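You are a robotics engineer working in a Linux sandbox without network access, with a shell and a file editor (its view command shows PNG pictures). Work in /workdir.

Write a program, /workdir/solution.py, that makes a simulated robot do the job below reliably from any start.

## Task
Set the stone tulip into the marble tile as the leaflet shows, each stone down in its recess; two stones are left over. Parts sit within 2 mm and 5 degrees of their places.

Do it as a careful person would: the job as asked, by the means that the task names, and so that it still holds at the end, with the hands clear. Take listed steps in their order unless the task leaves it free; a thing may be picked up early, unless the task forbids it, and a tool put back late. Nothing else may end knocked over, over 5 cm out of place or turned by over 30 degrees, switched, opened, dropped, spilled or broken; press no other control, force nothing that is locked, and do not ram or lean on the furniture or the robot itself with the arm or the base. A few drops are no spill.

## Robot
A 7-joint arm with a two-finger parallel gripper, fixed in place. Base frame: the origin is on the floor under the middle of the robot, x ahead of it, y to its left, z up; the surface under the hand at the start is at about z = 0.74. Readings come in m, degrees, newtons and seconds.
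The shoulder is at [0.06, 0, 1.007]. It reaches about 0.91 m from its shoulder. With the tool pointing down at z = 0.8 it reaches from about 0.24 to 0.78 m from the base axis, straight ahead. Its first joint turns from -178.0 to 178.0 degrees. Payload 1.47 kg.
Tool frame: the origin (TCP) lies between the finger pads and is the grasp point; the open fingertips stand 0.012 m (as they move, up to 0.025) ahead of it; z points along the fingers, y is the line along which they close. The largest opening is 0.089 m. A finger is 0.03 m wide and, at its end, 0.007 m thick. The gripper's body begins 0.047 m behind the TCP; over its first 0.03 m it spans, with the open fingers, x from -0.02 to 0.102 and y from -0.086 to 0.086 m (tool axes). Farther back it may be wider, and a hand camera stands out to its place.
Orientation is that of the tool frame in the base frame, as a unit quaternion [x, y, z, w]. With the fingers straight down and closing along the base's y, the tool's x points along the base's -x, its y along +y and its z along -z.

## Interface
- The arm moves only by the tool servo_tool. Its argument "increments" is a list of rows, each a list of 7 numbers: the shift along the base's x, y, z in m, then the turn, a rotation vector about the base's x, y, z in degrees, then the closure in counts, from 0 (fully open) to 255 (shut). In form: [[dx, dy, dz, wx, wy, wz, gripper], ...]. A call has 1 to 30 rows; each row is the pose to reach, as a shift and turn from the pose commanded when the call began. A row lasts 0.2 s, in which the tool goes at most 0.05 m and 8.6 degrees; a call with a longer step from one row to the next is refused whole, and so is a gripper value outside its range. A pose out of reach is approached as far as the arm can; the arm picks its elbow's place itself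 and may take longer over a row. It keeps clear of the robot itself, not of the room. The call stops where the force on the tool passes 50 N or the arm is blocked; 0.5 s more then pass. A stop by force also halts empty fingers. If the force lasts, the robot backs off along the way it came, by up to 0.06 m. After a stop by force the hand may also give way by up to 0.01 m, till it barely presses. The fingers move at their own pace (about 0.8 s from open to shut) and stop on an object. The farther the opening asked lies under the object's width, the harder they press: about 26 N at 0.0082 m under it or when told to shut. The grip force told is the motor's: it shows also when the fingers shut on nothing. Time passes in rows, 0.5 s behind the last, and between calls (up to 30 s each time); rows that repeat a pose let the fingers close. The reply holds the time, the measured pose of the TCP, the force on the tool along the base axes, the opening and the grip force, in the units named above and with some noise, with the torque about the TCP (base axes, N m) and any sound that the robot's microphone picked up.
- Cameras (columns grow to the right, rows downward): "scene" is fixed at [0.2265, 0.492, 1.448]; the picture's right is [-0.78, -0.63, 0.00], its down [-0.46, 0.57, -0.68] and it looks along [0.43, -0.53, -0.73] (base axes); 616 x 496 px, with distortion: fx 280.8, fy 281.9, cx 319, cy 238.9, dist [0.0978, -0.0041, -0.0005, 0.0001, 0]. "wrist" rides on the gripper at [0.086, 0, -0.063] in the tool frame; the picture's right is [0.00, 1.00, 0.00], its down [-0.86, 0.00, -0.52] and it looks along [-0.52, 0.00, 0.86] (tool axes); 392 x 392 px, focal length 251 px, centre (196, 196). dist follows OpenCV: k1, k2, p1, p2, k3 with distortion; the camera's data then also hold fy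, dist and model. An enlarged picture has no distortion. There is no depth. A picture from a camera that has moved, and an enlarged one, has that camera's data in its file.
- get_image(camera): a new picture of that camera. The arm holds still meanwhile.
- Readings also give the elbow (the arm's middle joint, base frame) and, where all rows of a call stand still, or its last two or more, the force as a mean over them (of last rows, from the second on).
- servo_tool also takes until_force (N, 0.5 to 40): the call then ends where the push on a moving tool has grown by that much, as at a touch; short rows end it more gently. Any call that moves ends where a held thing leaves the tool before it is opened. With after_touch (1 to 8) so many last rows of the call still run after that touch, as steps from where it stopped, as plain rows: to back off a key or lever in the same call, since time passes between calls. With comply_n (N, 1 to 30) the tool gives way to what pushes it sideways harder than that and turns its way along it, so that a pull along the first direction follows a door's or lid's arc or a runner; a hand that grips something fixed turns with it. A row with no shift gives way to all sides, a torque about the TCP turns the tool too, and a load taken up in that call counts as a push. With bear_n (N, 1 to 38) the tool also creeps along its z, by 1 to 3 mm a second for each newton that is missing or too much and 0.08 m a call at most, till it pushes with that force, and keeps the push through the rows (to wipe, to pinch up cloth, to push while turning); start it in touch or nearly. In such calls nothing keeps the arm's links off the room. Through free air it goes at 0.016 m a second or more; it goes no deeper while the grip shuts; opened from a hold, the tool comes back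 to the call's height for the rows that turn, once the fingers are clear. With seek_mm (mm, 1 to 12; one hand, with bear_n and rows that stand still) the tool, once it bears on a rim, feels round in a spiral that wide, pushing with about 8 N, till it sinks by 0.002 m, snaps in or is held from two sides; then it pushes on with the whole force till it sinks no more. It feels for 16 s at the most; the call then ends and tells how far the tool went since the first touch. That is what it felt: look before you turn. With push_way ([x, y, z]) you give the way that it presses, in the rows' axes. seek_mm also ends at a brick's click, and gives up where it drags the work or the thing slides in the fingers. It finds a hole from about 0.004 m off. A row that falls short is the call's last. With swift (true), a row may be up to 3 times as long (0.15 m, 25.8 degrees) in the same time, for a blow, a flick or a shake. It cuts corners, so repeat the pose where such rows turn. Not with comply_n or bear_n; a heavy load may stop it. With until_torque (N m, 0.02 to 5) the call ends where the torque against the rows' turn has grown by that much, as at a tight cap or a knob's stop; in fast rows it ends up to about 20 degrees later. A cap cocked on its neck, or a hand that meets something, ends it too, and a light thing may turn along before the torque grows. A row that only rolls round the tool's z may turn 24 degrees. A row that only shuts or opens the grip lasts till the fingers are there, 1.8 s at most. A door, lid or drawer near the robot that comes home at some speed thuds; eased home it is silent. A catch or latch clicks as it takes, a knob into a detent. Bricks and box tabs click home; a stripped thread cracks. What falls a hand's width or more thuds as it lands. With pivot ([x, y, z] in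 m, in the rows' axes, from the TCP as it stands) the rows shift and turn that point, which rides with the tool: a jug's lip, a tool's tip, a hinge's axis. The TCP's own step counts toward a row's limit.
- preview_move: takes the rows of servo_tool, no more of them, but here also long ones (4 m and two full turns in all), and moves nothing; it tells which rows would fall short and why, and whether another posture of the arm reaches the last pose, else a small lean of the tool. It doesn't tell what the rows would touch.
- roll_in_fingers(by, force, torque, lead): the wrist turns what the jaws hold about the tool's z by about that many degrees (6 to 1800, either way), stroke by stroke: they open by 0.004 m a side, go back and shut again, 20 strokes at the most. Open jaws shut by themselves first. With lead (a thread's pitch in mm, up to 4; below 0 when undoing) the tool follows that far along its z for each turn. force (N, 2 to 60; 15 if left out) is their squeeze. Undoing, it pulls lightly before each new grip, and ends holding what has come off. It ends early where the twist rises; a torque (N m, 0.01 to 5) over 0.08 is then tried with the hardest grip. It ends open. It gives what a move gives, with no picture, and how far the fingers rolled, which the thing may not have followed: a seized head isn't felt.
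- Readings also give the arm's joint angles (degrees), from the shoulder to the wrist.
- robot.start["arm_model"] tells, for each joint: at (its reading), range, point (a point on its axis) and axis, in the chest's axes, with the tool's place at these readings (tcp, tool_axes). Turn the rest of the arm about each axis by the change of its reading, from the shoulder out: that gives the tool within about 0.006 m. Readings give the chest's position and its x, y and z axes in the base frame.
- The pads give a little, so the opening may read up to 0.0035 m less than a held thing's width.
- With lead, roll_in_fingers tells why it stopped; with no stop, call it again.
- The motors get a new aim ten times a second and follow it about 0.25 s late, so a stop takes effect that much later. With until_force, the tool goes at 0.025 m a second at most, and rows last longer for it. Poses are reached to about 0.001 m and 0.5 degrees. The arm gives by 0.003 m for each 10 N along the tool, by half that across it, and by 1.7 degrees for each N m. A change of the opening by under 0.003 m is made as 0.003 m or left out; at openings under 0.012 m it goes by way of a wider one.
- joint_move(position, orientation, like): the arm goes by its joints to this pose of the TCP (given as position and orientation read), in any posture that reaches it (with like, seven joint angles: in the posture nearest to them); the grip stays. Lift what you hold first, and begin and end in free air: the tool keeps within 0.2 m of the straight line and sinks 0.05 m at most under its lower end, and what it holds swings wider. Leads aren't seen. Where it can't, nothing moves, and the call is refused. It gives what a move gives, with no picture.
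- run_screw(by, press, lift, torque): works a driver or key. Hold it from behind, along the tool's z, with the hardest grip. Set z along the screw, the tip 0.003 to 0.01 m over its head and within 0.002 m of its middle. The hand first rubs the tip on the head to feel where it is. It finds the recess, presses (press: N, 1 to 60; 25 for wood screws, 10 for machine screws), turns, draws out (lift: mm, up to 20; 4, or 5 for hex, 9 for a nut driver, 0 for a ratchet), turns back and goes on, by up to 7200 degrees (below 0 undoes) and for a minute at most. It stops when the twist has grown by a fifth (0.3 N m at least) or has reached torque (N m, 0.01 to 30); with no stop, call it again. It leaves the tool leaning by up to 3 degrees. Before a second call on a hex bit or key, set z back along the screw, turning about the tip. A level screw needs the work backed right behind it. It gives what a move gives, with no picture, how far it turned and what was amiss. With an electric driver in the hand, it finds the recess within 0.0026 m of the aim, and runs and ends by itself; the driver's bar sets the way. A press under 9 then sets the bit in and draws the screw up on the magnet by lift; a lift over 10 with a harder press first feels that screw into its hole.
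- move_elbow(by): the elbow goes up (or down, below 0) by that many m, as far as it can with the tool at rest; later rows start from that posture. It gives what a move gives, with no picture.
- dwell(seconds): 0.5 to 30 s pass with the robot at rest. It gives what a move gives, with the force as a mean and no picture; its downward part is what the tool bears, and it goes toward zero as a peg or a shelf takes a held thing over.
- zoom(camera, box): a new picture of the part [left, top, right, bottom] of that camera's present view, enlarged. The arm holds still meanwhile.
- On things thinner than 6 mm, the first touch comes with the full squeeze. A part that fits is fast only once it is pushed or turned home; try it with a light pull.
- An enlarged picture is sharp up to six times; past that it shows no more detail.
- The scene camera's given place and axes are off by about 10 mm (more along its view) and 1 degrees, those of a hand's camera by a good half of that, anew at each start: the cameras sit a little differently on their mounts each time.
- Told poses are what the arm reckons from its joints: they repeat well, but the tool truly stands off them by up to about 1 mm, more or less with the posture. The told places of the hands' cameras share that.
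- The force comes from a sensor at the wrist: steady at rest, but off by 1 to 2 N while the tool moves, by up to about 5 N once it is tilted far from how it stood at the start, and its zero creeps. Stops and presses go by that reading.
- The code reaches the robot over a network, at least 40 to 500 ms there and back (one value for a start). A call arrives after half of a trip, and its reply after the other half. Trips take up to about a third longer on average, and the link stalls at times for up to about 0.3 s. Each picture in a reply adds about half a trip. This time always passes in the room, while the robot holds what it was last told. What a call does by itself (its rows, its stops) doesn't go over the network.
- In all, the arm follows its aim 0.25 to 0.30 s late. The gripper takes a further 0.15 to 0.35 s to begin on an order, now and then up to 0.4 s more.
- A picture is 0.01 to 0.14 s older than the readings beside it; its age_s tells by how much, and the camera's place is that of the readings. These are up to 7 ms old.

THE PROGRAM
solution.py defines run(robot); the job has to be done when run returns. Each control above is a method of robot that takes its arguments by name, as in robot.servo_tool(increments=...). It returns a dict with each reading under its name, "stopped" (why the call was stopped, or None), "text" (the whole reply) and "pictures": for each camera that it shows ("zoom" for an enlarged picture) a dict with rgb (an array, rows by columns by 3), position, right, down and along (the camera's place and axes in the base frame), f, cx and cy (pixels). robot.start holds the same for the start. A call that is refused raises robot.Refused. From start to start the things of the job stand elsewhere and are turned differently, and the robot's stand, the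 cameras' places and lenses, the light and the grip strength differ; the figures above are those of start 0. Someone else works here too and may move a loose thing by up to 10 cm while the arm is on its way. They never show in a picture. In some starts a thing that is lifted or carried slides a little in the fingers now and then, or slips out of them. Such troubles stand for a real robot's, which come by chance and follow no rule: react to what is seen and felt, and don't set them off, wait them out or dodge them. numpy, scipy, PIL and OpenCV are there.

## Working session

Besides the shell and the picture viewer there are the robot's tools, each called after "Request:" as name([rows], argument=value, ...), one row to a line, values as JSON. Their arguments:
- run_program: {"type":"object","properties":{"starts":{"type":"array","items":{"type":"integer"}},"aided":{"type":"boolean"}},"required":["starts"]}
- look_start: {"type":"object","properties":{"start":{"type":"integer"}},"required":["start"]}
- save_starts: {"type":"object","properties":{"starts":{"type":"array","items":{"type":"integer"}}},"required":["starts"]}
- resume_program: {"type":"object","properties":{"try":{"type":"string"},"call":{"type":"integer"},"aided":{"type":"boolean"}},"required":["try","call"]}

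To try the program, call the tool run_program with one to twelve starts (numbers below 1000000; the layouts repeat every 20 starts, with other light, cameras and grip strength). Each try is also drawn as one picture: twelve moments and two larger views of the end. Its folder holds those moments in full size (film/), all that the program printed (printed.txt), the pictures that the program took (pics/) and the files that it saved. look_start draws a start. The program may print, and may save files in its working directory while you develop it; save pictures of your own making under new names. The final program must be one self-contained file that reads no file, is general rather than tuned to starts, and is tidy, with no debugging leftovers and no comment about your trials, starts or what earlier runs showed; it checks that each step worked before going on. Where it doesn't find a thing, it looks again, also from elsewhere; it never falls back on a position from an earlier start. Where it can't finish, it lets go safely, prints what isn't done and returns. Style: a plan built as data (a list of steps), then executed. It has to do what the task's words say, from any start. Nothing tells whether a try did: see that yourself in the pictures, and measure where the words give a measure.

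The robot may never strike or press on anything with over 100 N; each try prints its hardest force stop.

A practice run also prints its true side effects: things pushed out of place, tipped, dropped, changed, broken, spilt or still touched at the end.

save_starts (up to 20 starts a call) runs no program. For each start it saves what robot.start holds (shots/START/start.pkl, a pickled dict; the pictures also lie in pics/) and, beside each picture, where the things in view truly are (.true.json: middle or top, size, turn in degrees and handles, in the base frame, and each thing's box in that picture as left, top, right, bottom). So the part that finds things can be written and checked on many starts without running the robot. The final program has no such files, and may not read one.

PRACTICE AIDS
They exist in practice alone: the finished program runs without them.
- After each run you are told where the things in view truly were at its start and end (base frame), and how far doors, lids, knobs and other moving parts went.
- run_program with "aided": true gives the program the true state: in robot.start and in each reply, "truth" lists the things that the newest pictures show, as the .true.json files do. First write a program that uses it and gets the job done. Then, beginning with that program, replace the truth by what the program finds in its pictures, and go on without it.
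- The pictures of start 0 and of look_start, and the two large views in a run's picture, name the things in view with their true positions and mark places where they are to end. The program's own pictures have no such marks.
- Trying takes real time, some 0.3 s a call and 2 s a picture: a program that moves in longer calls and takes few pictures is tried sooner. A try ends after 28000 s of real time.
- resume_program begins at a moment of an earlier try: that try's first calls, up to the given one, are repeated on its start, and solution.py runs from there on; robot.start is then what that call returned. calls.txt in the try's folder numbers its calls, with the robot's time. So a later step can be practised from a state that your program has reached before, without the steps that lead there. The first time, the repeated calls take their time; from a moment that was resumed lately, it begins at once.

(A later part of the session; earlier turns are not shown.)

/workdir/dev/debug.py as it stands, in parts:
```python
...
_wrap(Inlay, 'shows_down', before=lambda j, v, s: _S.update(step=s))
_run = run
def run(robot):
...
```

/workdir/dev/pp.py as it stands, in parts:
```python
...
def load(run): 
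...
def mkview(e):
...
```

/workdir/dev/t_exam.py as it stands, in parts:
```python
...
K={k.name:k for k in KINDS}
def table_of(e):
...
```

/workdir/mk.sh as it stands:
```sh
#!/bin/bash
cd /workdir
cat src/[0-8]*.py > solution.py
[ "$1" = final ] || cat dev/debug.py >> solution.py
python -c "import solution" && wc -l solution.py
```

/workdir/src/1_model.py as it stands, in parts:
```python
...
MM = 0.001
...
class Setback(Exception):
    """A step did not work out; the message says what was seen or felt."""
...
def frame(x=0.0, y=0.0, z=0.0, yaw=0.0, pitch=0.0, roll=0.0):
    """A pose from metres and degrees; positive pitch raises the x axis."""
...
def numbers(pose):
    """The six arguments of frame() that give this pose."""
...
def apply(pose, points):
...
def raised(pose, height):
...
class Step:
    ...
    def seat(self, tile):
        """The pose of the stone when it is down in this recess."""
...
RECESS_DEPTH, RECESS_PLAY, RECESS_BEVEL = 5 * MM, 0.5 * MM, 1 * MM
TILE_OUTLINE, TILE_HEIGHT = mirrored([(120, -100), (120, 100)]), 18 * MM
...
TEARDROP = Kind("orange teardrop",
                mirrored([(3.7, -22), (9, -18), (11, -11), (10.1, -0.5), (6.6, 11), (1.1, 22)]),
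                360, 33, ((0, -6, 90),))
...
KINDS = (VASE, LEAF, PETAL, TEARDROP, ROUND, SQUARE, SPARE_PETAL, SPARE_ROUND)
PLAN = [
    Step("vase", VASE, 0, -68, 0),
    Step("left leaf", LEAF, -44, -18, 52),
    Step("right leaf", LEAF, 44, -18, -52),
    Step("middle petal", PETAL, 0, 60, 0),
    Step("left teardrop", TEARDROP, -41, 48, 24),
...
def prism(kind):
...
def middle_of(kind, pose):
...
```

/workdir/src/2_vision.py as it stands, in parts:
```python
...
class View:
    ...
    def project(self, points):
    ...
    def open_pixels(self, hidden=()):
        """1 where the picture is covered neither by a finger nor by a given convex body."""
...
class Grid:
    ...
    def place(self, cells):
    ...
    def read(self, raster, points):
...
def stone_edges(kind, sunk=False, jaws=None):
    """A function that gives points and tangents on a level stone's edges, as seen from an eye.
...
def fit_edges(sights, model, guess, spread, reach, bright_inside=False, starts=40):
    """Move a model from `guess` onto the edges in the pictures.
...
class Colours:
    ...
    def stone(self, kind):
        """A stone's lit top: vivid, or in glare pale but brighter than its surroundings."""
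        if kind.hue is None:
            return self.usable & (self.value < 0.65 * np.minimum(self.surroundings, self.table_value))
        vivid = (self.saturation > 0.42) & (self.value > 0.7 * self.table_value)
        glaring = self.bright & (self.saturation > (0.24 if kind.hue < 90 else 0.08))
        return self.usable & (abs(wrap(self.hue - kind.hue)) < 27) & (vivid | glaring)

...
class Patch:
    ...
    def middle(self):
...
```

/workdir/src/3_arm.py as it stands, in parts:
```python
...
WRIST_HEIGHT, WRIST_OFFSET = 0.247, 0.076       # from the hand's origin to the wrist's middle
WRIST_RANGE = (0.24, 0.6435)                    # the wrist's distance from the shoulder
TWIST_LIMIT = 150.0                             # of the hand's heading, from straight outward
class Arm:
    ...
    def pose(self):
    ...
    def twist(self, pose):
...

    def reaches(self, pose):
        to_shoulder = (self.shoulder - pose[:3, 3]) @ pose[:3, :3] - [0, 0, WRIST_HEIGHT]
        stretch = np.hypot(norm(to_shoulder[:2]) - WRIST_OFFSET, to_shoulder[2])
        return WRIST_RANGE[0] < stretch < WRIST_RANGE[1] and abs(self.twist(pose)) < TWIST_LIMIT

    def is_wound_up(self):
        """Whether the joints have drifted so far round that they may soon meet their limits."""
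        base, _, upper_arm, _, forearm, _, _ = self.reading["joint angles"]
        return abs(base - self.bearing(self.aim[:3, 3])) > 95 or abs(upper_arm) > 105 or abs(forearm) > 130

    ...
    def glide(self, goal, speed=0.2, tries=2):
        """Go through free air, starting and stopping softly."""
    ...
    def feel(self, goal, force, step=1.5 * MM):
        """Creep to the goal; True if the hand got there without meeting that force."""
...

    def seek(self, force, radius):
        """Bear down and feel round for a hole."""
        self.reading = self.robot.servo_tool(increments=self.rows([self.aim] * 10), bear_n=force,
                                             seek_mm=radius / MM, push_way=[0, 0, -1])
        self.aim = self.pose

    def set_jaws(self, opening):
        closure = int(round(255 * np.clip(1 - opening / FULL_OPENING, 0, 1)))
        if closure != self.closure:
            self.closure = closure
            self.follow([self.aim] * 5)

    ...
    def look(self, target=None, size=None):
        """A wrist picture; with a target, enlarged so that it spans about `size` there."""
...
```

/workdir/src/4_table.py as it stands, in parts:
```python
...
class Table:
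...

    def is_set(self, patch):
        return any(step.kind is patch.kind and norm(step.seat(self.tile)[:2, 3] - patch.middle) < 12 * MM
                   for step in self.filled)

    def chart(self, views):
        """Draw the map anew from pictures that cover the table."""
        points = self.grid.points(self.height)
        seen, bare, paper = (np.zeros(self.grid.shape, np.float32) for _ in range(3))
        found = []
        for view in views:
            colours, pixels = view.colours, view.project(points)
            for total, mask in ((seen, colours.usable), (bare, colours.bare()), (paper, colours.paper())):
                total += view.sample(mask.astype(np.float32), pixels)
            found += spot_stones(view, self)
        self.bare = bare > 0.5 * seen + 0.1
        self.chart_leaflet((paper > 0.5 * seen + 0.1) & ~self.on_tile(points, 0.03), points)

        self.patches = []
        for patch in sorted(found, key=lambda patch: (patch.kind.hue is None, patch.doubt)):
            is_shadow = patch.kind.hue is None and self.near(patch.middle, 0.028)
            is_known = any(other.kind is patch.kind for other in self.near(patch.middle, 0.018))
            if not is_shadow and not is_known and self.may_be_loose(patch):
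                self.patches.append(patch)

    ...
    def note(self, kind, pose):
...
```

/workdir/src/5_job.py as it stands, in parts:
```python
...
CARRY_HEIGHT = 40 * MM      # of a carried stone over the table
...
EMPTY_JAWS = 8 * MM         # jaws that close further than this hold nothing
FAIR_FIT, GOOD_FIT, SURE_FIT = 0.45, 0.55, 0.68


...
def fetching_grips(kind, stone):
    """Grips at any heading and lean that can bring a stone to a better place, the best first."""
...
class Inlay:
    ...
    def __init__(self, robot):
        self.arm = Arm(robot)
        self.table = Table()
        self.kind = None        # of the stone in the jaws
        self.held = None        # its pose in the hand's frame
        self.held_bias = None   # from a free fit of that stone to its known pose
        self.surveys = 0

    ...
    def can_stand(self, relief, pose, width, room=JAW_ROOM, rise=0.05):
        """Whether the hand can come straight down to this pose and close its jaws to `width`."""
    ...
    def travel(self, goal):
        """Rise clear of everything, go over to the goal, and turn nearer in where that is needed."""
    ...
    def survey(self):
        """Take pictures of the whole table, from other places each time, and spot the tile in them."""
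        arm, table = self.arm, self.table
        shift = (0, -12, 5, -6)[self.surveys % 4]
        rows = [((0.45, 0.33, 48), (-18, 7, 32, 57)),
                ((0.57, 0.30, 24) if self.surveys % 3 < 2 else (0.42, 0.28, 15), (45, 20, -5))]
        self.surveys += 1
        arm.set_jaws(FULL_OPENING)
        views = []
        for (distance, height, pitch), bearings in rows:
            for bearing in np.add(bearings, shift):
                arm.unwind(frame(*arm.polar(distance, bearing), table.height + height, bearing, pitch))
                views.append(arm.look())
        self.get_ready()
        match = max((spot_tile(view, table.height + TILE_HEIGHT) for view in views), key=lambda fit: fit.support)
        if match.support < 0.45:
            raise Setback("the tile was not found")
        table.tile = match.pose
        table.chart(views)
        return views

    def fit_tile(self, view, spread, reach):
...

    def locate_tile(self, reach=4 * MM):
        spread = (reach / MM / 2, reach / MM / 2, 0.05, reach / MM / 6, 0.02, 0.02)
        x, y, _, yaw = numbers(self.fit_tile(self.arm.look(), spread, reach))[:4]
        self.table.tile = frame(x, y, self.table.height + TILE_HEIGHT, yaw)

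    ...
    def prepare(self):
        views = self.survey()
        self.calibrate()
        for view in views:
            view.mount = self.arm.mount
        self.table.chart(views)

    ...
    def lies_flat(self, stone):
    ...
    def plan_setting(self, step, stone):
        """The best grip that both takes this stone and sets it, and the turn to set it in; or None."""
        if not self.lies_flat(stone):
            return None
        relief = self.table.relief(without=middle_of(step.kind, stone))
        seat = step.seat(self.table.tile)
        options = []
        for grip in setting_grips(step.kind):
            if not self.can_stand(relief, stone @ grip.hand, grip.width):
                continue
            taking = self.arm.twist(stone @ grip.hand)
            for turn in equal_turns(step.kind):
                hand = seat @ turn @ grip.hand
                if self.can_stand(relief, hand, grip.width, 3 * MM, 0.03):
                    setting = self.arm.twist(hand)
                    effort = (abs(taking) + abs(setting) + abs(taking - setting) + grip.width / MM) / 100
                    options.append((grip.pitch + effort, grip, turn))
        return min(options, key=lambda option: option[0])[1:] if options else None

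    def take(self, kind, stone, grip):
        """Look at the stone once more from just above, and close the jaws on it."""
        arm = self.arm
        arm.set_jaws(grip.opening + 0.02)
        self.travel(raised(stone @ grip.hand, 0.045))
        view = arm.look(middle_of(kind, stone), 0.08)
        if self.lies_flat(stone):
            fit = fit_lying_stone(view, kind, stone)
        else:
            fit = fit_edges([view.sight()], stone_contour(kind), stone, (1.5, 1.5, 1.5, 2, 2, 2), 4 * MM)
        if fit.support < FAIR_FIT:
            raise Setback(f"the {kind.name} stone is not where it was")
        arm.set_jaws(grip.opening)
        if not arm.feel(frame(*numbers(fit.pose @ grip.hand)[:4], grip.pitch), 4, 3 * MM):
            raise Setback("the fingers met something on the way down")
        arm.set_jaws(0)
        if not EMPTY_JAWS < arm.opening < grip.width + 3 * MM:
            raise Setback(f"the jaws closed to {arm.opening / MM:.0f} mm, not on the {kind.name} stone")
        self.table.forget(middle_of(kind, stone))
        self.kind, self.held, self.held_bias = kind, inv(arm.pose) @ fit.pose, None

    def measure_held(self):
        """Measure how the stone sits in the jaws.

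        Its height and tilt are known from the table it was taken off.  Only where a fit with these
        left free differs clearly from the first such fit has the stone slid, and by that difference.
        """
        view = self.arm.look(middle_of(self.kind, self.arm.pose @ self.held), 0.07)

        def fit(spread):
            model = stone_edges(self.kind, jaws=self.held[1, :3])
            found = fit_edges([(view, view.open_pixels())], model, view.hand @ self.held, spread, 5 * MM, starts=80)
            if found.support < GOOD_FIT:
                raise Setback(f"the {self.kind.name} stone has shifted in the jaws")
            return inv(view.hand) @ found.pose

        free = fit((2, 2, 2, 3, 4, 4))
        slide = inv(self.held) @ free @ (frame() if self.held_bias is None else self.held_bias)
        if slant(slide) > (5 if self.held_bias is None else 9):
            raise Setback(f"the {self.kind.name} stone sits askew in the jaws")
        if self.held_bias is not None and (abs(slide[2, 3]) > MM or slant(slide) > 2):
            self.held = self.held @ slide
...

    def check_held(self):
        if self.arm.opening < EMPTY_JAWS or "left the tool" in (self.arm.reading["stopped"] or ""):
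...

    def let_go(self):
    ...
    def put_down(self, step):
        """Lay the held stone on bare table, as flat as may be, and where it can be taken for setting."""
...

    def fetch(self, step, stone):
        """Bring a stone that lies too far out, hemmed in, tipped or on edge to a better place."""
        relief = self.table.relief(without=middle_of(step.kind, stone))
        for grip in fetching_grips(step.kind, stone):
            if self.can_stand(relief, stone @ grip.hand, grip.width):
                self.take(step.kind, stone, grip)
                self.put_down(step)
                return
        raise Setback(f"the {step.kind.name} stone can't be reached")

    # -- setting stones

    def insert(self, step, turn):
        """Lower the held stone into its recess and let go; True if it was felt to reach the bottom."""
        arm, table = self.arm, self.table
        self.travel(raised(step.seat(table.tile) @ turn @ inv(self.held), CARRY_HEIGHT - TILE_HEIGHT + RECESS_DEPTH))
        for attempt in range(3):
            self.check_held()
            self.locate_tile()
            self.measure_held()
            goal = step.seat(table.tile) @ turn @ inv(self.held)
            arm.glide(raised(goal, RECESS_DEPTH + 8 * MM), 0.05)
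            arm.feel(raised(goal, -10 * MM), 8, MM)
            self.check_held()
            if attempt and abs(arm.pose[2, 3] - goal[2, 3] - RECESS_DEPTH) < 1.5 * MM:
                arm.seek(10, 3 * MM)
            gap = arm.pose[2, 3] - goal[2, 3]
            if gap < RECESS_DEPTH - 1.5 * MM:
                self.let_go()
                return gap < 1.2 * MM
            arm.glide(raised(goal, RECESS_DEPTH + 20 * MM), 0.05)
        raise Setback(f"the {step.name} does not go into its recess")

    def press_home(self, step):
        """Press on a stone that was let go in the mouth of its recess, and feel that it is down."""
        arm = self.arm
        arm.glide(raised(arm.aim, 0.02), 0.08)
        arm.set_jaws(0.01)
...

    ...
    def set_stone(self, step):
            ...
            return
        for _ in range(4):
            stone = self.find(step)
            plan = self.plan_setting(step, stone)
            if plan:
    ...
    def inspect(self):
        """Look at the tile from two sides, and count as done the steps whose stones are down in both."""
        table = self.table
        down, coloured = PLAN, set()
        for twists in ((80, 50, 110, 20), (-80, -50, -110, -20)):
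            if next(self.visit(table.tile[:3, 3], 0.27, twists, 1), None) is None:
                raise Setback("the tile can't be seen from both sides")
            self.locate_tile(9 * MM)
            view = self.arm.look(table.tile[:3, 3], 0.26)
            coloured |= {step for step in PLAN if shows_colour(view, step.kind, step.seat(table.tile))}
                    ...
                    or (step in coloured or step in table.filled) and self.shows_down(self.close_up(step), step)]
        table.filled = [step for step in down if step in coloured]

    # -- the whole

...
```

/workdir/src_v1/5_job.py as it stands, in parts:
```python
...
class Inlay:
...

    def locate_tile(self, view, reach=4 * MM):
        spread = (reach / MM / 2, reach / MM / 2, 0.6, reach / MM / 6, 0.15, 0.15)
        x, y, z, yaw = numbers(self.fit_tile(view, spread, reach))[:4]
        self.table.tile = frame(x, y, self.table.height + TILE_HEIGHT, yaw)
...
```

```bash
cd /workdir && f(){ awk -v a=$2 -v b=$3 '{t=substr($0,2,6)+0} (t>=a&&t<=b)' runs/$1/printed.txt | grep -v unwind | sed 's/  */ /g;s/stopped in row.*was ask/touch/' | cut -c1-170; echo; }; f 009_start14 573 700 | grep -v "inspect/"; python dev/pp.py 009_start10 1 48 49 50 51 52 53 121 122; cp v/pp.png v/a.png;  python dev/pp.py 009_start14 1 62 64 66 67 103 104 105 106
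```

```text
[ 573.0] inspected 7 ['right round', 'left square', 'right square']
[ 573.0] chart pur(0.663,-0.038;0.2) pur(0.685,0.306;0.2) tea(0.607,-0.064;0.4) yel(0.719,0.379;0.7) ora(0.214,0.694;1.1) ora(0.719,0.379;2.1) bla(0.623,-0.173;0.1) bla(0
[ 573.0] STEP right round
[ 576.6] pic88 lying teal round [607.81 -64.48 741.35 2.03 -0. -0.02] sup 0.91
[ 580.6] pic89 take d [-0.1 -0.1 -0.18 0.04 0.02 0. ] sup 0.89 
[ 589.0] took w 0.0234 of 0.0235 grip [ 0. 0. 30.76 0. -0. 0. ] pitch 0 r 0.552 q [-11.0, 31.2, 4.6, 108.8, -3.8, 40.4, -6.2]
[ 589.0] pic90 measure_held d [-0.05 0.01 -0.11 -0.14 0.21 -0.24] sup 0.91 held [ 0.28 -0.02 -30.84 -0.24 0.46 -0.14]
[ 589.0] pic90 measure_held d [-0.02 0.06 -0.02 -0.24 0.02 -0. ] sup 0.90 held [ 0.31 0.03 -30.75 -0.34 0.27 0.09]
[ 594.5] stop stopped in row 15: the held thing left the tool; the commanded pose is err [-0.2 -0.1 0.1] F [0.6, -0.6, -0.1] w 0.0 [-3.5, -0.8, 13.5, 147.0, 0.1, 34.1, -7
[ 597.7] PERCH [-3.5, -0.8, 13.5, 146.9, 0.2, 34.1, -7.0]
[ 618.9] chart pur(0.661,-0.036;0.1) pur(0.684,0.306;0.1) tea(0.440,0.061;0.3) yel(0.721,0.382;0.5) ora(0.721,0.379;2.2) bla(0.624,-0.175;0.0) bla(0.991,-0.298;0.6) leafl
[ 633.9] inspected 7 ['right round', 'left square', 'right square']
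[ 633.9] chart pur(0.661,-0.036;0.1) pur(0.684,0.306;0.1) tea(0.440,0.061;0.3) yel(0.721,0.382;0.5) ora(0.721,0.379;2.2) bla(0.624,-0.175;0.0) bla(0.991,-0.298;0.6) leafl
[ 633.9] STEP right round
[ 651.1] pic103 ATTITUDE teal round [ 433.3 65.02 769.58 -94.65 16.77 -165.09] SUP 0.82
[ 651.1] FETCH r 0.381
[ 656.1] pic106 take d [-0.16 -0.15 0.29 -0.07 0.28 -0.24] sup 0.84 
[ 664.3] took w 0.0234 of 0.0239 grip [ -6.64 -5.67 27.79 -137.4 -22.29 0.8 ] pitch 0 r 0.381 q [-1.3, 3.8, 10.7, 147.3, -1.5, 29.3, 60.6]
[ 672.5] stop touch err [-0.3 -0.6 10.8] F [0.2, -0.5, -0.3] w 0.0234 
[ 674.5] PUT DOWN [478.7 -48.1 771.8 -65.64 -9.83 0.21]
[ 681.8] pic107 lying teal round [477.51 -43.71 741.39 2.08 -0.01 -0.02] sup 0.90
[ 685.5] pic108 take d [ 0.05 -0.1 -0.14 0.39 -0. -0.01] sup 0.87 
[ 693.5] took w 0.0234 of 0.0235 grip [ 0. 0. 30.76 0. -0. 0. ] pitch 0 r 0.420 q [-10.3, 12.1, 4.2, 139.3, -1.8, 28.9, -7.0]
[ 693.5] pic109 measure_held d [-0.12 0.25 -0.37 0.14 0.3 -0.02] sup 0.88 held [ 0.17 -0.03 -31.03 0.31 0.52 -0.17]
[ 693.5] pic109 measure_held d [ 0.11 0.26 -0.04 -0.55 0.03 0.01] sup 0.86 held [ 0.39 -0.02 -30.7 -0.38 0.24 -0.14]
[ 698.1] pic110 insert/fit_tile d [-0.27 0.27 -0.02 -0.1 -0. 0. ] sup 0.78 
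[ 698.1] pic111 insert/measure_held d [-0.27 -0.02 -0.37 0.16 0.23 -0.11] sup 0.91 held [ 0.11 -0.04 -31.07 -0.22 0.47 -0.24]
[ 698.1] pic111 insert/measure_held d [-0.04 -0. -0.05 0.14 0.03 -0. ] sup 0.89 held [ 0.35 -0.02 -30.75 -0.24 0.27 -0.14]
```

View /workdir/v/a.png

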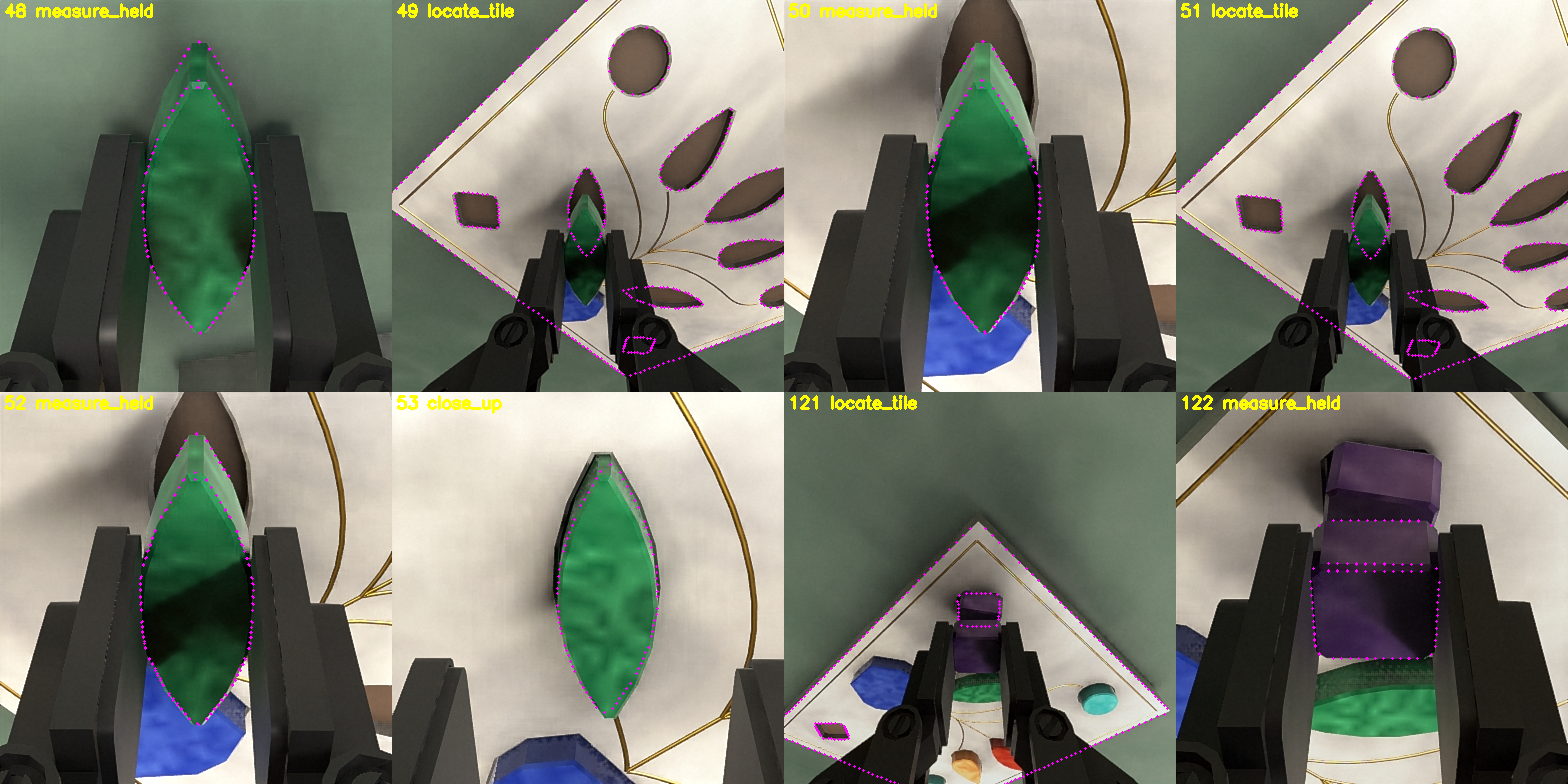

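View /workdir/v/pp.png

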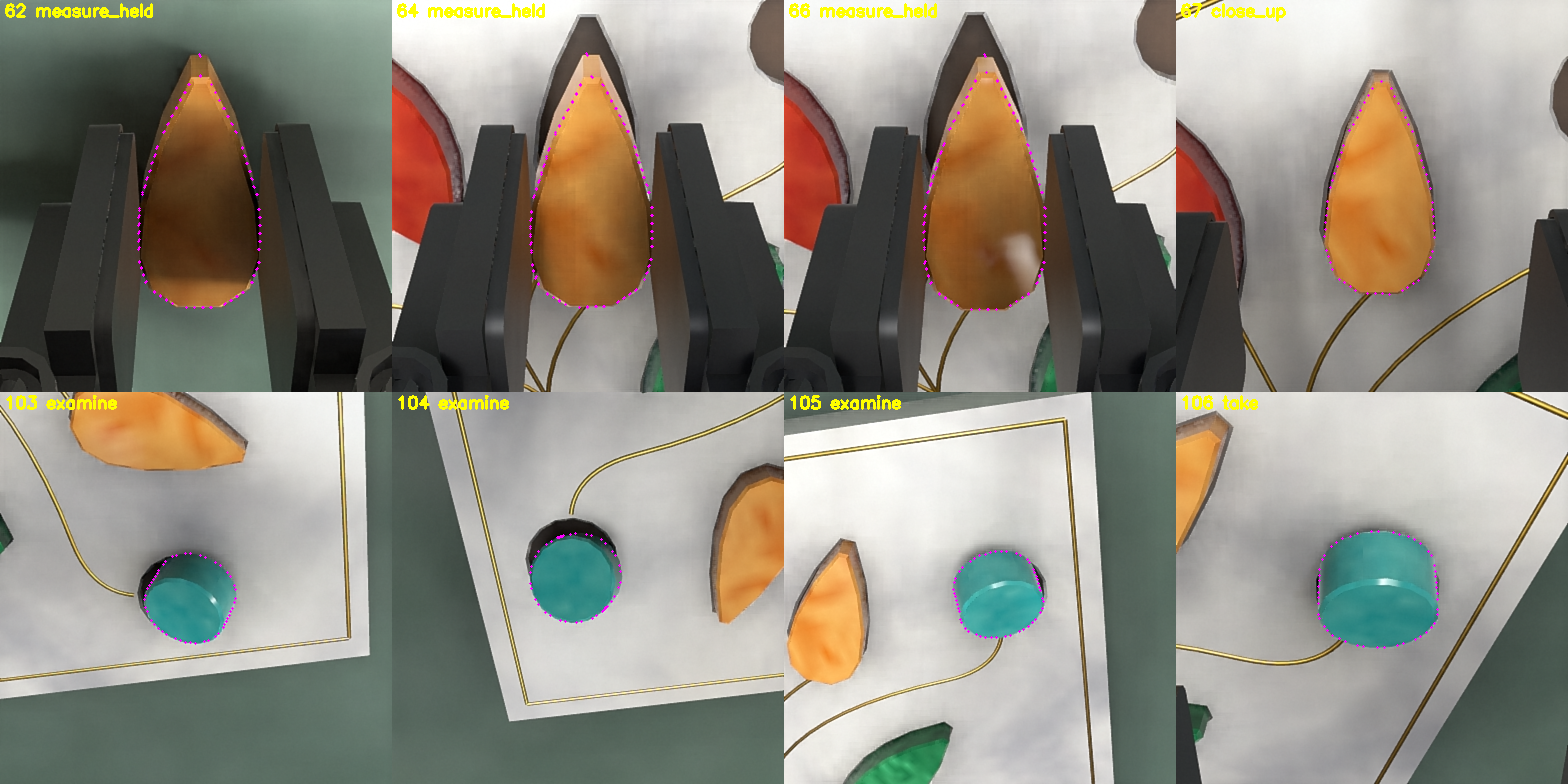

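```bash
cd /workdir && grep "658.7\] chart" runs/009_start10/printed.txt | cut -c1-250; cat > dev/t_held.py <<'EOF'
exec(open('/workdir/dev/t_exam.py').read().split("if __name__=='__main__':\n  sup")[0])
import re,os
from multiprocessing import Pool
def one(run):
    L=load(run); out=[]; first=None
    for n,e in enumerate(L):
        if e['who']=='take': first=None
        if e['who']!='measure_held': continue
        k=K[e['kind']]; v=mkview(e)
        base=e['held'] if first is None else first[0]
        f=fit_edges([(v,v.open_pixels())],stone_edges(k,jaws=base[1,:3]),v.hand@base,(2,2,.1,4,.1,.1),5*MM,starts=80)
        h=inv(v.hand)@f.pose
        if first is None: first=(h,f.support); continue
        d=numbers(inv(first[0])@h); sh_=(h[:3,3]-first[0][:3,3])*1e3
        out.append((run,n,k.name,sh_[0],sh_[1],d[3],first[1],f.support))
    return out
runs=sorted(os.path.basename(r) for r in glob.glob('/workdir/runs/00[89]_*'))
with Pool(8) as p: R=sum(p.map(one,runs),[])
A=np.array([r[3:] for r in R]); print(len(A)); print(np.percentile(np.abs(A[:,:3]),[50,80,90,95],axis=0), np.percentile(A[:,4],[0,5,50]))
for r in R:
    if abs(r[3])>.3 or abs(r[4])>.25 or abs(r[5])>1 or r[7]<r[6]-.12: print(r[:3],np.array(r[3:]))
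G={}
for run in runs:
    step=None; prev=''
    for l in open(f'/workdir/runs/{run}/printed.txt'):
        if 'STEP' in l: step=l.split()[-1]
        m=re.search(r'was ask err \[([^\]]*)\]',l)
        if m and 'insert/measure_held' in prev: G.setdefault(step,[]).append(round(float(m.group(1).split()[2])-10,1))
        prev=l
for k,g in G.items(): print(k,*sorted(g))
EOF
python dev/t_held.py
```

```text
[ 658.7] chart red(1.017,-0.232;0.4) yel(0.718,0.477;0.4) pur(0.566,0.089;1.1) ora(0.215,0.655;1.7) ora(0.718,0.480;2.1) bla(0.623,-0.078;0.0) leaflet 0.28
148
[[0.03 0.02 0.1 ]
 [0.07 0.05 0.3 ]
 [0.11 0.08 0.46]
 [0.19 0.14 0.96]] [0.57 0.76 0.87]
('009_start10', 77, 'red petal') [0.74 0.2  4.38 0.87 0.71]
('009_start10', 89, 'orange teardrop') [ 2.69 -1.05  5.19  0.81  0.57]
('009_start13', 56, 'teal round') [-0.02  0.02 -1.17  0.9   0.88]
('009_start14', 66, 'orange teardrop') [-0.16 -0.15 -1.08  0.82  0.71]
('009_start4', 37, 'red petal') [1.56 0.37 3.15 0.87 0.62]
('009_start4', 89, 'teal round') [-0.14  0.02  1.22  0.81  0.81]
('009_start7', 39, 'green leaf') [-0.34 -0.05  0.19  0.74  0.84]
('009_start7', 60, 'red petal') [ 0.07  0.3  -6.42  0.79  0.76]
vase -0.9 -0.8 -0.8 -0.8 -0.7 -0.6 -0.6 -0.5 -0.4 -0.3 -0.3 -0.2 2.7 3.5 3.5
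leaf -0.8 -0.5 -0.4 -0.3 -0.3 -0.3 -0.2 -0.2 -0.2 -0.2 -0.1 -0.1 -0.1 0.0 0.0 0.0 0.0 0.1 0.1 0.1 0.2 0.2 0.2 0.6 1.5 1.7 2.4 2.5 2.7 3.6 3.8
petal -0.3 -0.2 -0.2 -0.1 0.0 0.0 0.1 0.3 0.6 0.6 0.8 2.4 2.9 3.1
teardrop -0.5 -0.5 -0.4 -0.4 -0.4 -0.3 -0.3 -0.3 -0.3 -0.3 -0.2 -0.2 -0.2 -0.2 -0.2 -0.1 -0.1 0.0 0.0 0.3 0.4 0.5 2.4 2.7 2.8 2.9 3.3 4.2 4.2
round -0.7 -0.4 -0.4 -0.4 -0.4 -0.3 -0.3 -0.3 -0.3 -0.3 -0.3 -0.2 -0.2 -0.1 -0.1 -0.1 -0.1 -0.1 -0.1 0.2 0.2 2.6 2.7 2.9 3.0 3.0 3.0 3.4 3.7
square -0.8 -0.7 -0.5 -0.5 -0.4 -0.4 -0.4 -0.4 -0.4 -0.3 -0.3 -0.3 -0.2 -0.1 -0.1 -0.1 -0.1 2.6 2.6 2.8 2.9 3.0 3.0 3.1 3.4 3.5 3.5 3.6
```

```bash
cd /workdir && python - <<'EOF'
s=open('src/2_vision.py').read()
s=s.replace("vivid = (self.saturation > 0.42) & (self.value > 0.7 * self.table_value)",
            "vivid = (self.saturation > (0.24 if kind.hue > 200 else 0.42)) & (self.value > 0.7 * self.table_value)")
open('src/2_vision.py','w').write(s)

s=open('src/3_arm.py').read()
s=s.replace("WRIST_RANGE = (0.24, 0.6435)                    # the wrist's distance from the shoulder",
            "WRIST_RANGE = (0.16, 0.6435)                    # the wrist's distance from the shoulder\nCRAMPED = 0.24                                  # nearer than this, the elbow has to swing aside")
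old=s[s.index("    def reaches(self"):s.index("    def is_wound_up")]
new='''    def stretch(self, pose):
        to_shoulder = (self.shoulder - pose[:3, 3]) @ pose[:3, :3] - [0, 0, WRIST_HEIGHT]
        return np.hypot(norm(to_shoulder[:2]) - WRIST_OFFSET, to_shoulder[2])

    def reaches(self, pose):
        return WRIST_RANGE[0] < self.stretch(pose) < WRIST_RANGE[1] and abs(self.twist(pose)) < TWIST_LIMIT

'''
s=s.replace(old,new)
old=s[s.index("    def seek(self"):s.index("    def set_jaws")]
s=s.replace(old,'')
open('src/3_arm.py','w').write(s)

s=open('src/5_job.py').read()
s=s.replace("        self.held_bias = None   # from a free fit of that stone to its known pose\n","")
s=s.replace("self.kind, self.held, self.held_bias = kind, inv(arm.pose) @ fit.pose, None","self.kind, self.held = kind, inv(arm.pose) @ fit.pose")
old=s[s.index("    def measure_held"):s.index("    def check_held")]
new='''    def measure_held(self):
        """Measure how the stone sits in the jaws; gives how far that is from what was thought.

        Its height and tilt in the jaws are known from the table that it was taken off.
        """
        view = self.arm.look(middle_of(self.kind, self.arm.pose @ self.held), 0.07)
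        fit = fit_edges([(view, view.open_pixels())], stone_edges(self.kind, jaws=self.held[1, :3]),
                        view.hand @ self.held, (2, 2, 0.1, 4, 0.1, 0.1), 5 * MM, starts=80)
        if fit.support < GOOD_FIT:
            raise Setback(f"the {self.kind.name} stone sits askew in the jaws")
        before, self.held = self.held, inv(view.hand) @ fit.pose
        return norm(apply(self.held, prism(self.kind)) - apply(before, prism(self.kind)), axis=1).max()

'''
s=s.replace(old,new)
old=s[s.index("    def insert("):s.index("    def press_home")]
new='''    def insert(self, step, turn):
        """Feel the held stone into its recess and let go; True if it was felt to reach the bottom."""
        arm, table = self.arm, self.table
        hover = CARRY_HEIGHT - TILE_HEIGHT + RECESS_DEPTH
        self.travel(raised(step.seat(table.tile) @ turn @ inv(self.held), hover))
        self.check_held()
        self.locate_tile(arm.look())
        if self.measure_held() > 0.9 * MM:
            raise Setback(f"the {self.kind.name} stone has slid in the jaws")
        goal = step.seat(table.tile) @ turn @ inv(self.held)
        for ahead, aside in NUDGES:
            aim = frame(*apply(frame(yaw=numbers(goal)[3]), [ahead * MM, aside * MM, 0])) @ goal
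            arm.glide(raised(aim, hover), 0.05)
            arm.feel(raised(aim, -8 * MM), 8, MM)
            self.check_held()
            gap = arm.pose[2, 3] - goal[2, 3]
            if gap < IN_THE_MOUTH:
                self.let_go()
                return gap < 1.2 * MM
            if gap > RECESS_DEPTH + 3 * MM:
                raise Setback(f"something lies in the way of the {step.name}")
            hover = RECESS_DEPTH + 4 * MM
        raise Setback(f"the {step.name} does not go into its recess")

'''
s=s.replace(old,new)
s=s.replace("FAIR_FIT, GOOD_FIT, SURE_FIT = 0.45, 0.55, 0.68\n","""IN_THE_MOUTH = 3.5 * MM     # a stone this near its seat is between the bevels of its recess
NUDGES = ((0, 0), (0.8, 0), (-0.8, 0), (0, 0.7), (0, -0.7), (1.6, 0), (-1.6, 0))    # in mm, to feel for a recess
FAIR_FIT, GOOD_FIT, SURE_FIT = 0.45, 0.55, 0.68
""")
s=s.replace("""    def locate_tile(self, reach=4 * MM):""","""    def locate_tile(self, view, reach=4 * MM):""").replace("self.fit_tile(self.arm.look(), spread, reach)","self.fit_tile(view, spread, reach)")
s=s.replace("""        down, coloured = PLAN, set()
""","""        down, coloured, views = PLAN, set(), []
""").replace("""            self.locate_tile(9 * MM)
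""","""            views.append(self.arm.look())
            self.locate_tile(views[-1], 9 * MM)
""").replace("""        table.filled = [step for step in down if step in coloured]
""","""        table.filled = [step for step in down if step in coloured]
        return views
""").replace("""        views = self.survey()
        self.inspect()
        self.table.chart(views)
""","""        self.table.chart(self.survey() + self.inspect())
""")
s=s.replace("""                    options.append((grip.pitch + effort, grip, turn))""","""                    options.append((grip.pitch + effort + 20 * (self.arm.stretch(hand) < CRAMPED), grip, turn))""")
old=s[s.index("    def fetch(self"):s.index("    # -- setting stones")]
new='''    def fetch(self, step, stone):
        """Bring a stone that lies too far out, hemmed in, tipped or on edge to a better place."""
        relief = self.table.relief(without=middle_of(step.kind, stone))
        grip = next((grip for grip in fetching_grips(step.kind, stone)
                     if self.can_stand(relief, stone @ grip.hand, grip.width)), None)
        if grip is None:
            raise Setback(f"the {step.kind.name} stone can't be reached")
        self.take(step.kind, stone, grip)
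        was_swung_round = self.lies_flat(stone) and self.arm.opening < grip.width - 8 * MM
        if was_swung_round:
            self.let_go()
            self.table.note(step.kind, stone)
        else:
            self.put_down(step)

'''
s=s.replace(old,new).replace("        for _ in range(4):\n            stone = self.find","        for _ in range(5):\n            stone = self.find")
open('src/5_job.py','w').write(s)

s=open('dev/debug.py').read()
s='\n'.join(l for l in s.split('\n') if "'seek'" not in l)
s=s.replace("_run = run","IN_THE_MOUTH = 1.2 * MM  # experiment\n_run = run")
open('dev/debug.py','w').write(s)
EOF
./mk.sh; cat > dev/t_chart2.py <<'EOF'
exec(open('/workdir/dev/t_exam.py').read().split("if __name__=='__main__':\n  sup")[0])
import os
from multiprocessing import Pool
def one(run):
    L=load(run); out=[]; n=0
    while n<len(L):
        if L[n]['who']!='survey': n+=1; continue
        m=n
        while m<len(L) and L[m]['who'] in('survey','locate_tile','inspect','close_up'): m+=1
        ref=next((e for e in L[m:] if e['who']=='examine'),None)
        if ref is not None and run!='009_start15':
            T=table_of(ref); vs=[mkview(e) for e in L[n:m] if e['who'] in('survey','locate_tile')]
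            for v in vs: v.mount=ref['mount']
            T.chart(vs)
            need={}
            for s in T.empty: need[s.kind]=need.get(s.kind,0)+1
            msg=[]
            for k in KINDS[:6]:
                P=[p for p in T.patches if p.kind is k and p.middle[0]<.95 and not(k is TEARDROP and p.doubt>1.3)]
                if len(P)!=need.get(k,0): msg.append(f"{k.name} need {need.get(k,0)}: "+' '.join(f"({p.middle[0]:.3f},{p.middle[1]:.3f};{p.doubt:.1f})" for p in P))
            out.append((run,n,msg))
        n=m
    return out
runs=sorted(os.path.basename(r) for r in glob.glob('/workdir/runs/'+sys.argv[1]))
with Pool(8) as p: R=sum(p.map(one,runs),[])
print(len(R))
for r in R:
    if r[2]: print(*r)
EOF
python dev/t_chart2.py '00[89]_*' | cut -c1-220
```

```text
1468 solution.py
41
009_start10 0 ['orange teardrop need 2: (0.704,0.321;0.4)']
009_start10 54 ['orange teardrop need 2: (0.704,0.319;0.6)']
009_start10 106 ['orange teardrop need 0: (0.568,0.196;0.7)']
009_start10 123 ['orange teardrop need 0: (0.566,0.200;1.1)']
009_start13 0 ['green leaf need 2: (0.627,0.124;0.2) (0.571,0.359;0.3) (0.653,0.034;1.7)']
009_start14 0 ['orange teardrop need 2: (0.743,0.240;0.2) (0.508,-0.036;0.6) (0.215,0.696;1.1)']
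009_start14 27 ['blue vase need 0: (0.481,0.211;0.8)']
009_start14 77 ['orange teardrop need 0: (0.214,0.694;1.1)']
009_start4 0 ['orange teardrop need 2: (0.682,0.336;0.4)']
009_start4 68 ['orange teardrop need 0: (0.723,0.145;0.5)']
009_start7 18 ['blue vase need 0: (0.526,-0.017;1.5)']
009_start7 43 ['blue vase need 0: (0.527,-0.017;1.5)']
009_start7 76 ['blue vase need 0: (0.527,-0.017;1.6)', 'red petal need 0: (0.539,0.117;1.1)']
```

```bash
cd /workdir && python - <<'EOF'
s=open('src/4_table.py').read()
old=s[s.index("    def is_set"):s.index("    def chart(")]
new='''    def is_set(self, patch):
        return any(norm(middle_of(step.kind, step.seat(self.tile))[:2] - patch.middle) < 20 * MM
                   for step in self.filled if step.kind is patch.kind)

'''
s=s.replace(old,new)
open('src/4_table.py','w').write(s)
EOF
cat > dev/t_miss.py <<'EOF'
exec(open('/workdir/dev/t_exam.py').read().split("if __name__=='__main__':\n  sup")[0])
ims=[]
for run,P in (('009_start10',(.575,-.182,.75)),('009_start4',(.491,-.22,.75))):
    L=load(run); ref=next(e for e in L if e['who']=='examine'); row=[]
    for n in range(7):
        v=mkview(L[n]); v.mount=ref['mount']; u=v.project(np.array(P))
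        im=np.zeros((160,160,3),np.uint8)
        if 0<u.min() and u.max()<392:
            c=v.colours; x,y=u.round().astype(int); w=np.s_[max(y-2,0):y+3,max(x-2,0):x+3]
            print(run,n,u.round(),'usable',c.usable[w].mean(),'hsv',np.median(c.hue[w]),np.median(c.saturation[w]).round(2),np.median(c.value[w]).round(2),'table %.2f'%c.table_value,'stone',c.stone(TEARDROP)[w].mean())
            im=cv2.resize(cv2.getRectSubPix(v.rgb[...,::-1].astype(np.uint8),(80,80),tuple(map(float,u))),(160,160))
        row.append(im)
    ims.append(np.hstack(row))
cv2.imwrite('v/a.png',np.vstack(ims))
EOF
python dev/t_miss.py
```

```text
009_start10 0 [204. 221.] usable 1.0 hsv 55.97341 0.24 0.94 table 0.56 stone 0.48
009_start10 1 [342. 257.] usable 0.0 hsv 59.46507 0.24 1.0 table 0.57 stone 0.0
009_start10 6 [284. 226.] usable 1.0 hsv 57.600437 0.2 1.0 table 0.60 stone 0.2
009_start4 0 [243. 264.] usable 1.0 hsv 60.448948 0.01 1.0 table 0.56 stone 0.0
009_start4 1 [375. 315.] usable 0.0 hsv 41.132072 0.35 0.98 table 0.45 stone 0.0
009_start4 6 [313. 276.] usable 0.0 hsv 38.676395 0.48 0.9 table 0.47 stone 0.0
```

View /workdir/v/a.png

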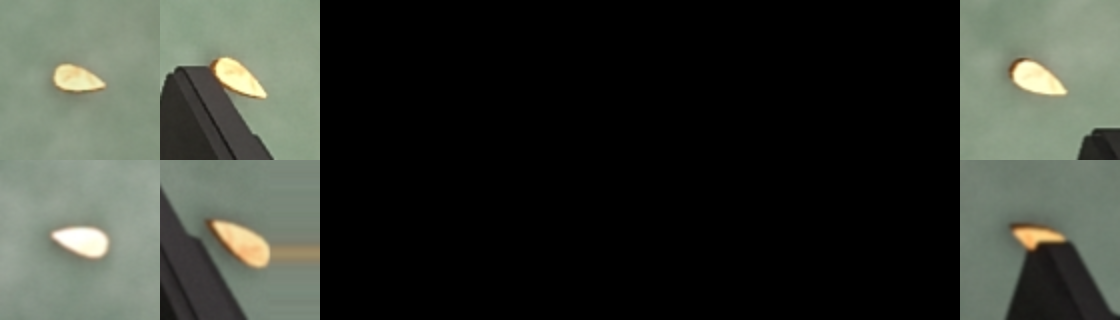

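```bash
cd /workdir && python - <<'EOF'
import cv2,numpy as np
ims=[cv2.imread(f'shots/{i}/pics/000_scene.png') for i in (0,7,15)]
cv2.imwrite('v/a.png',np.hstack([cv2.resize(i,(520,418)) for i in ims]))
EOF
```

```text
(no output)
```

View /workdir/v/a.png

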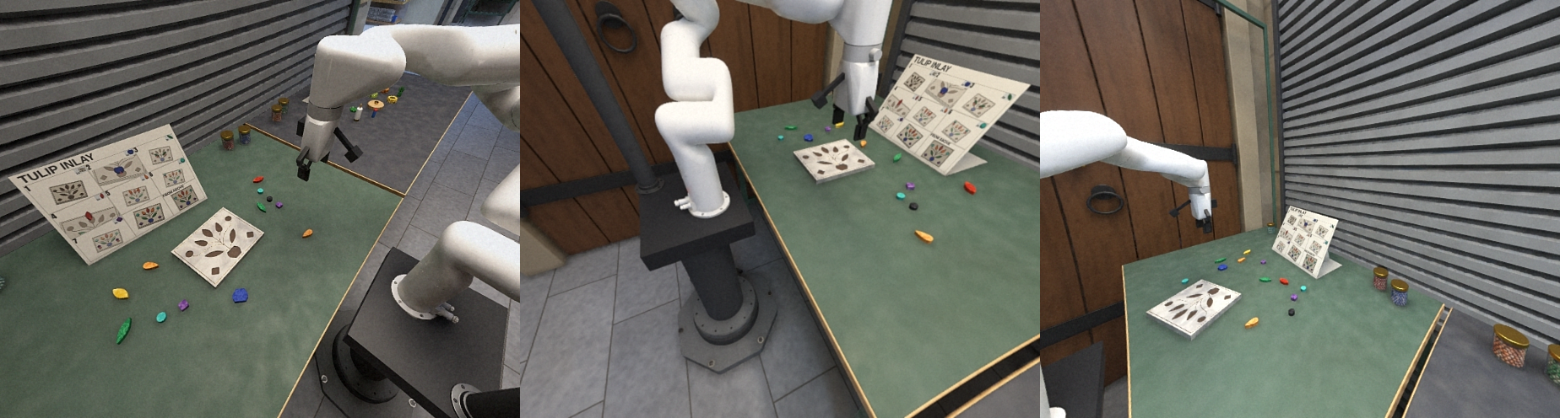

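```bash
cd /workdir && sed -i 's/(45, 20, -5))\]/(45, 20, -5, -30))]/' src/5_job.py && grep -n "(45, 20" src/5_job.py && ./mk.sh
```

```text
164:                ((0.57, 0.30, 24) if self.surveys % 3 < 2 else (0.42, 0.28, 15), (45, 20, -5, -30))]
1468 solution.py
```

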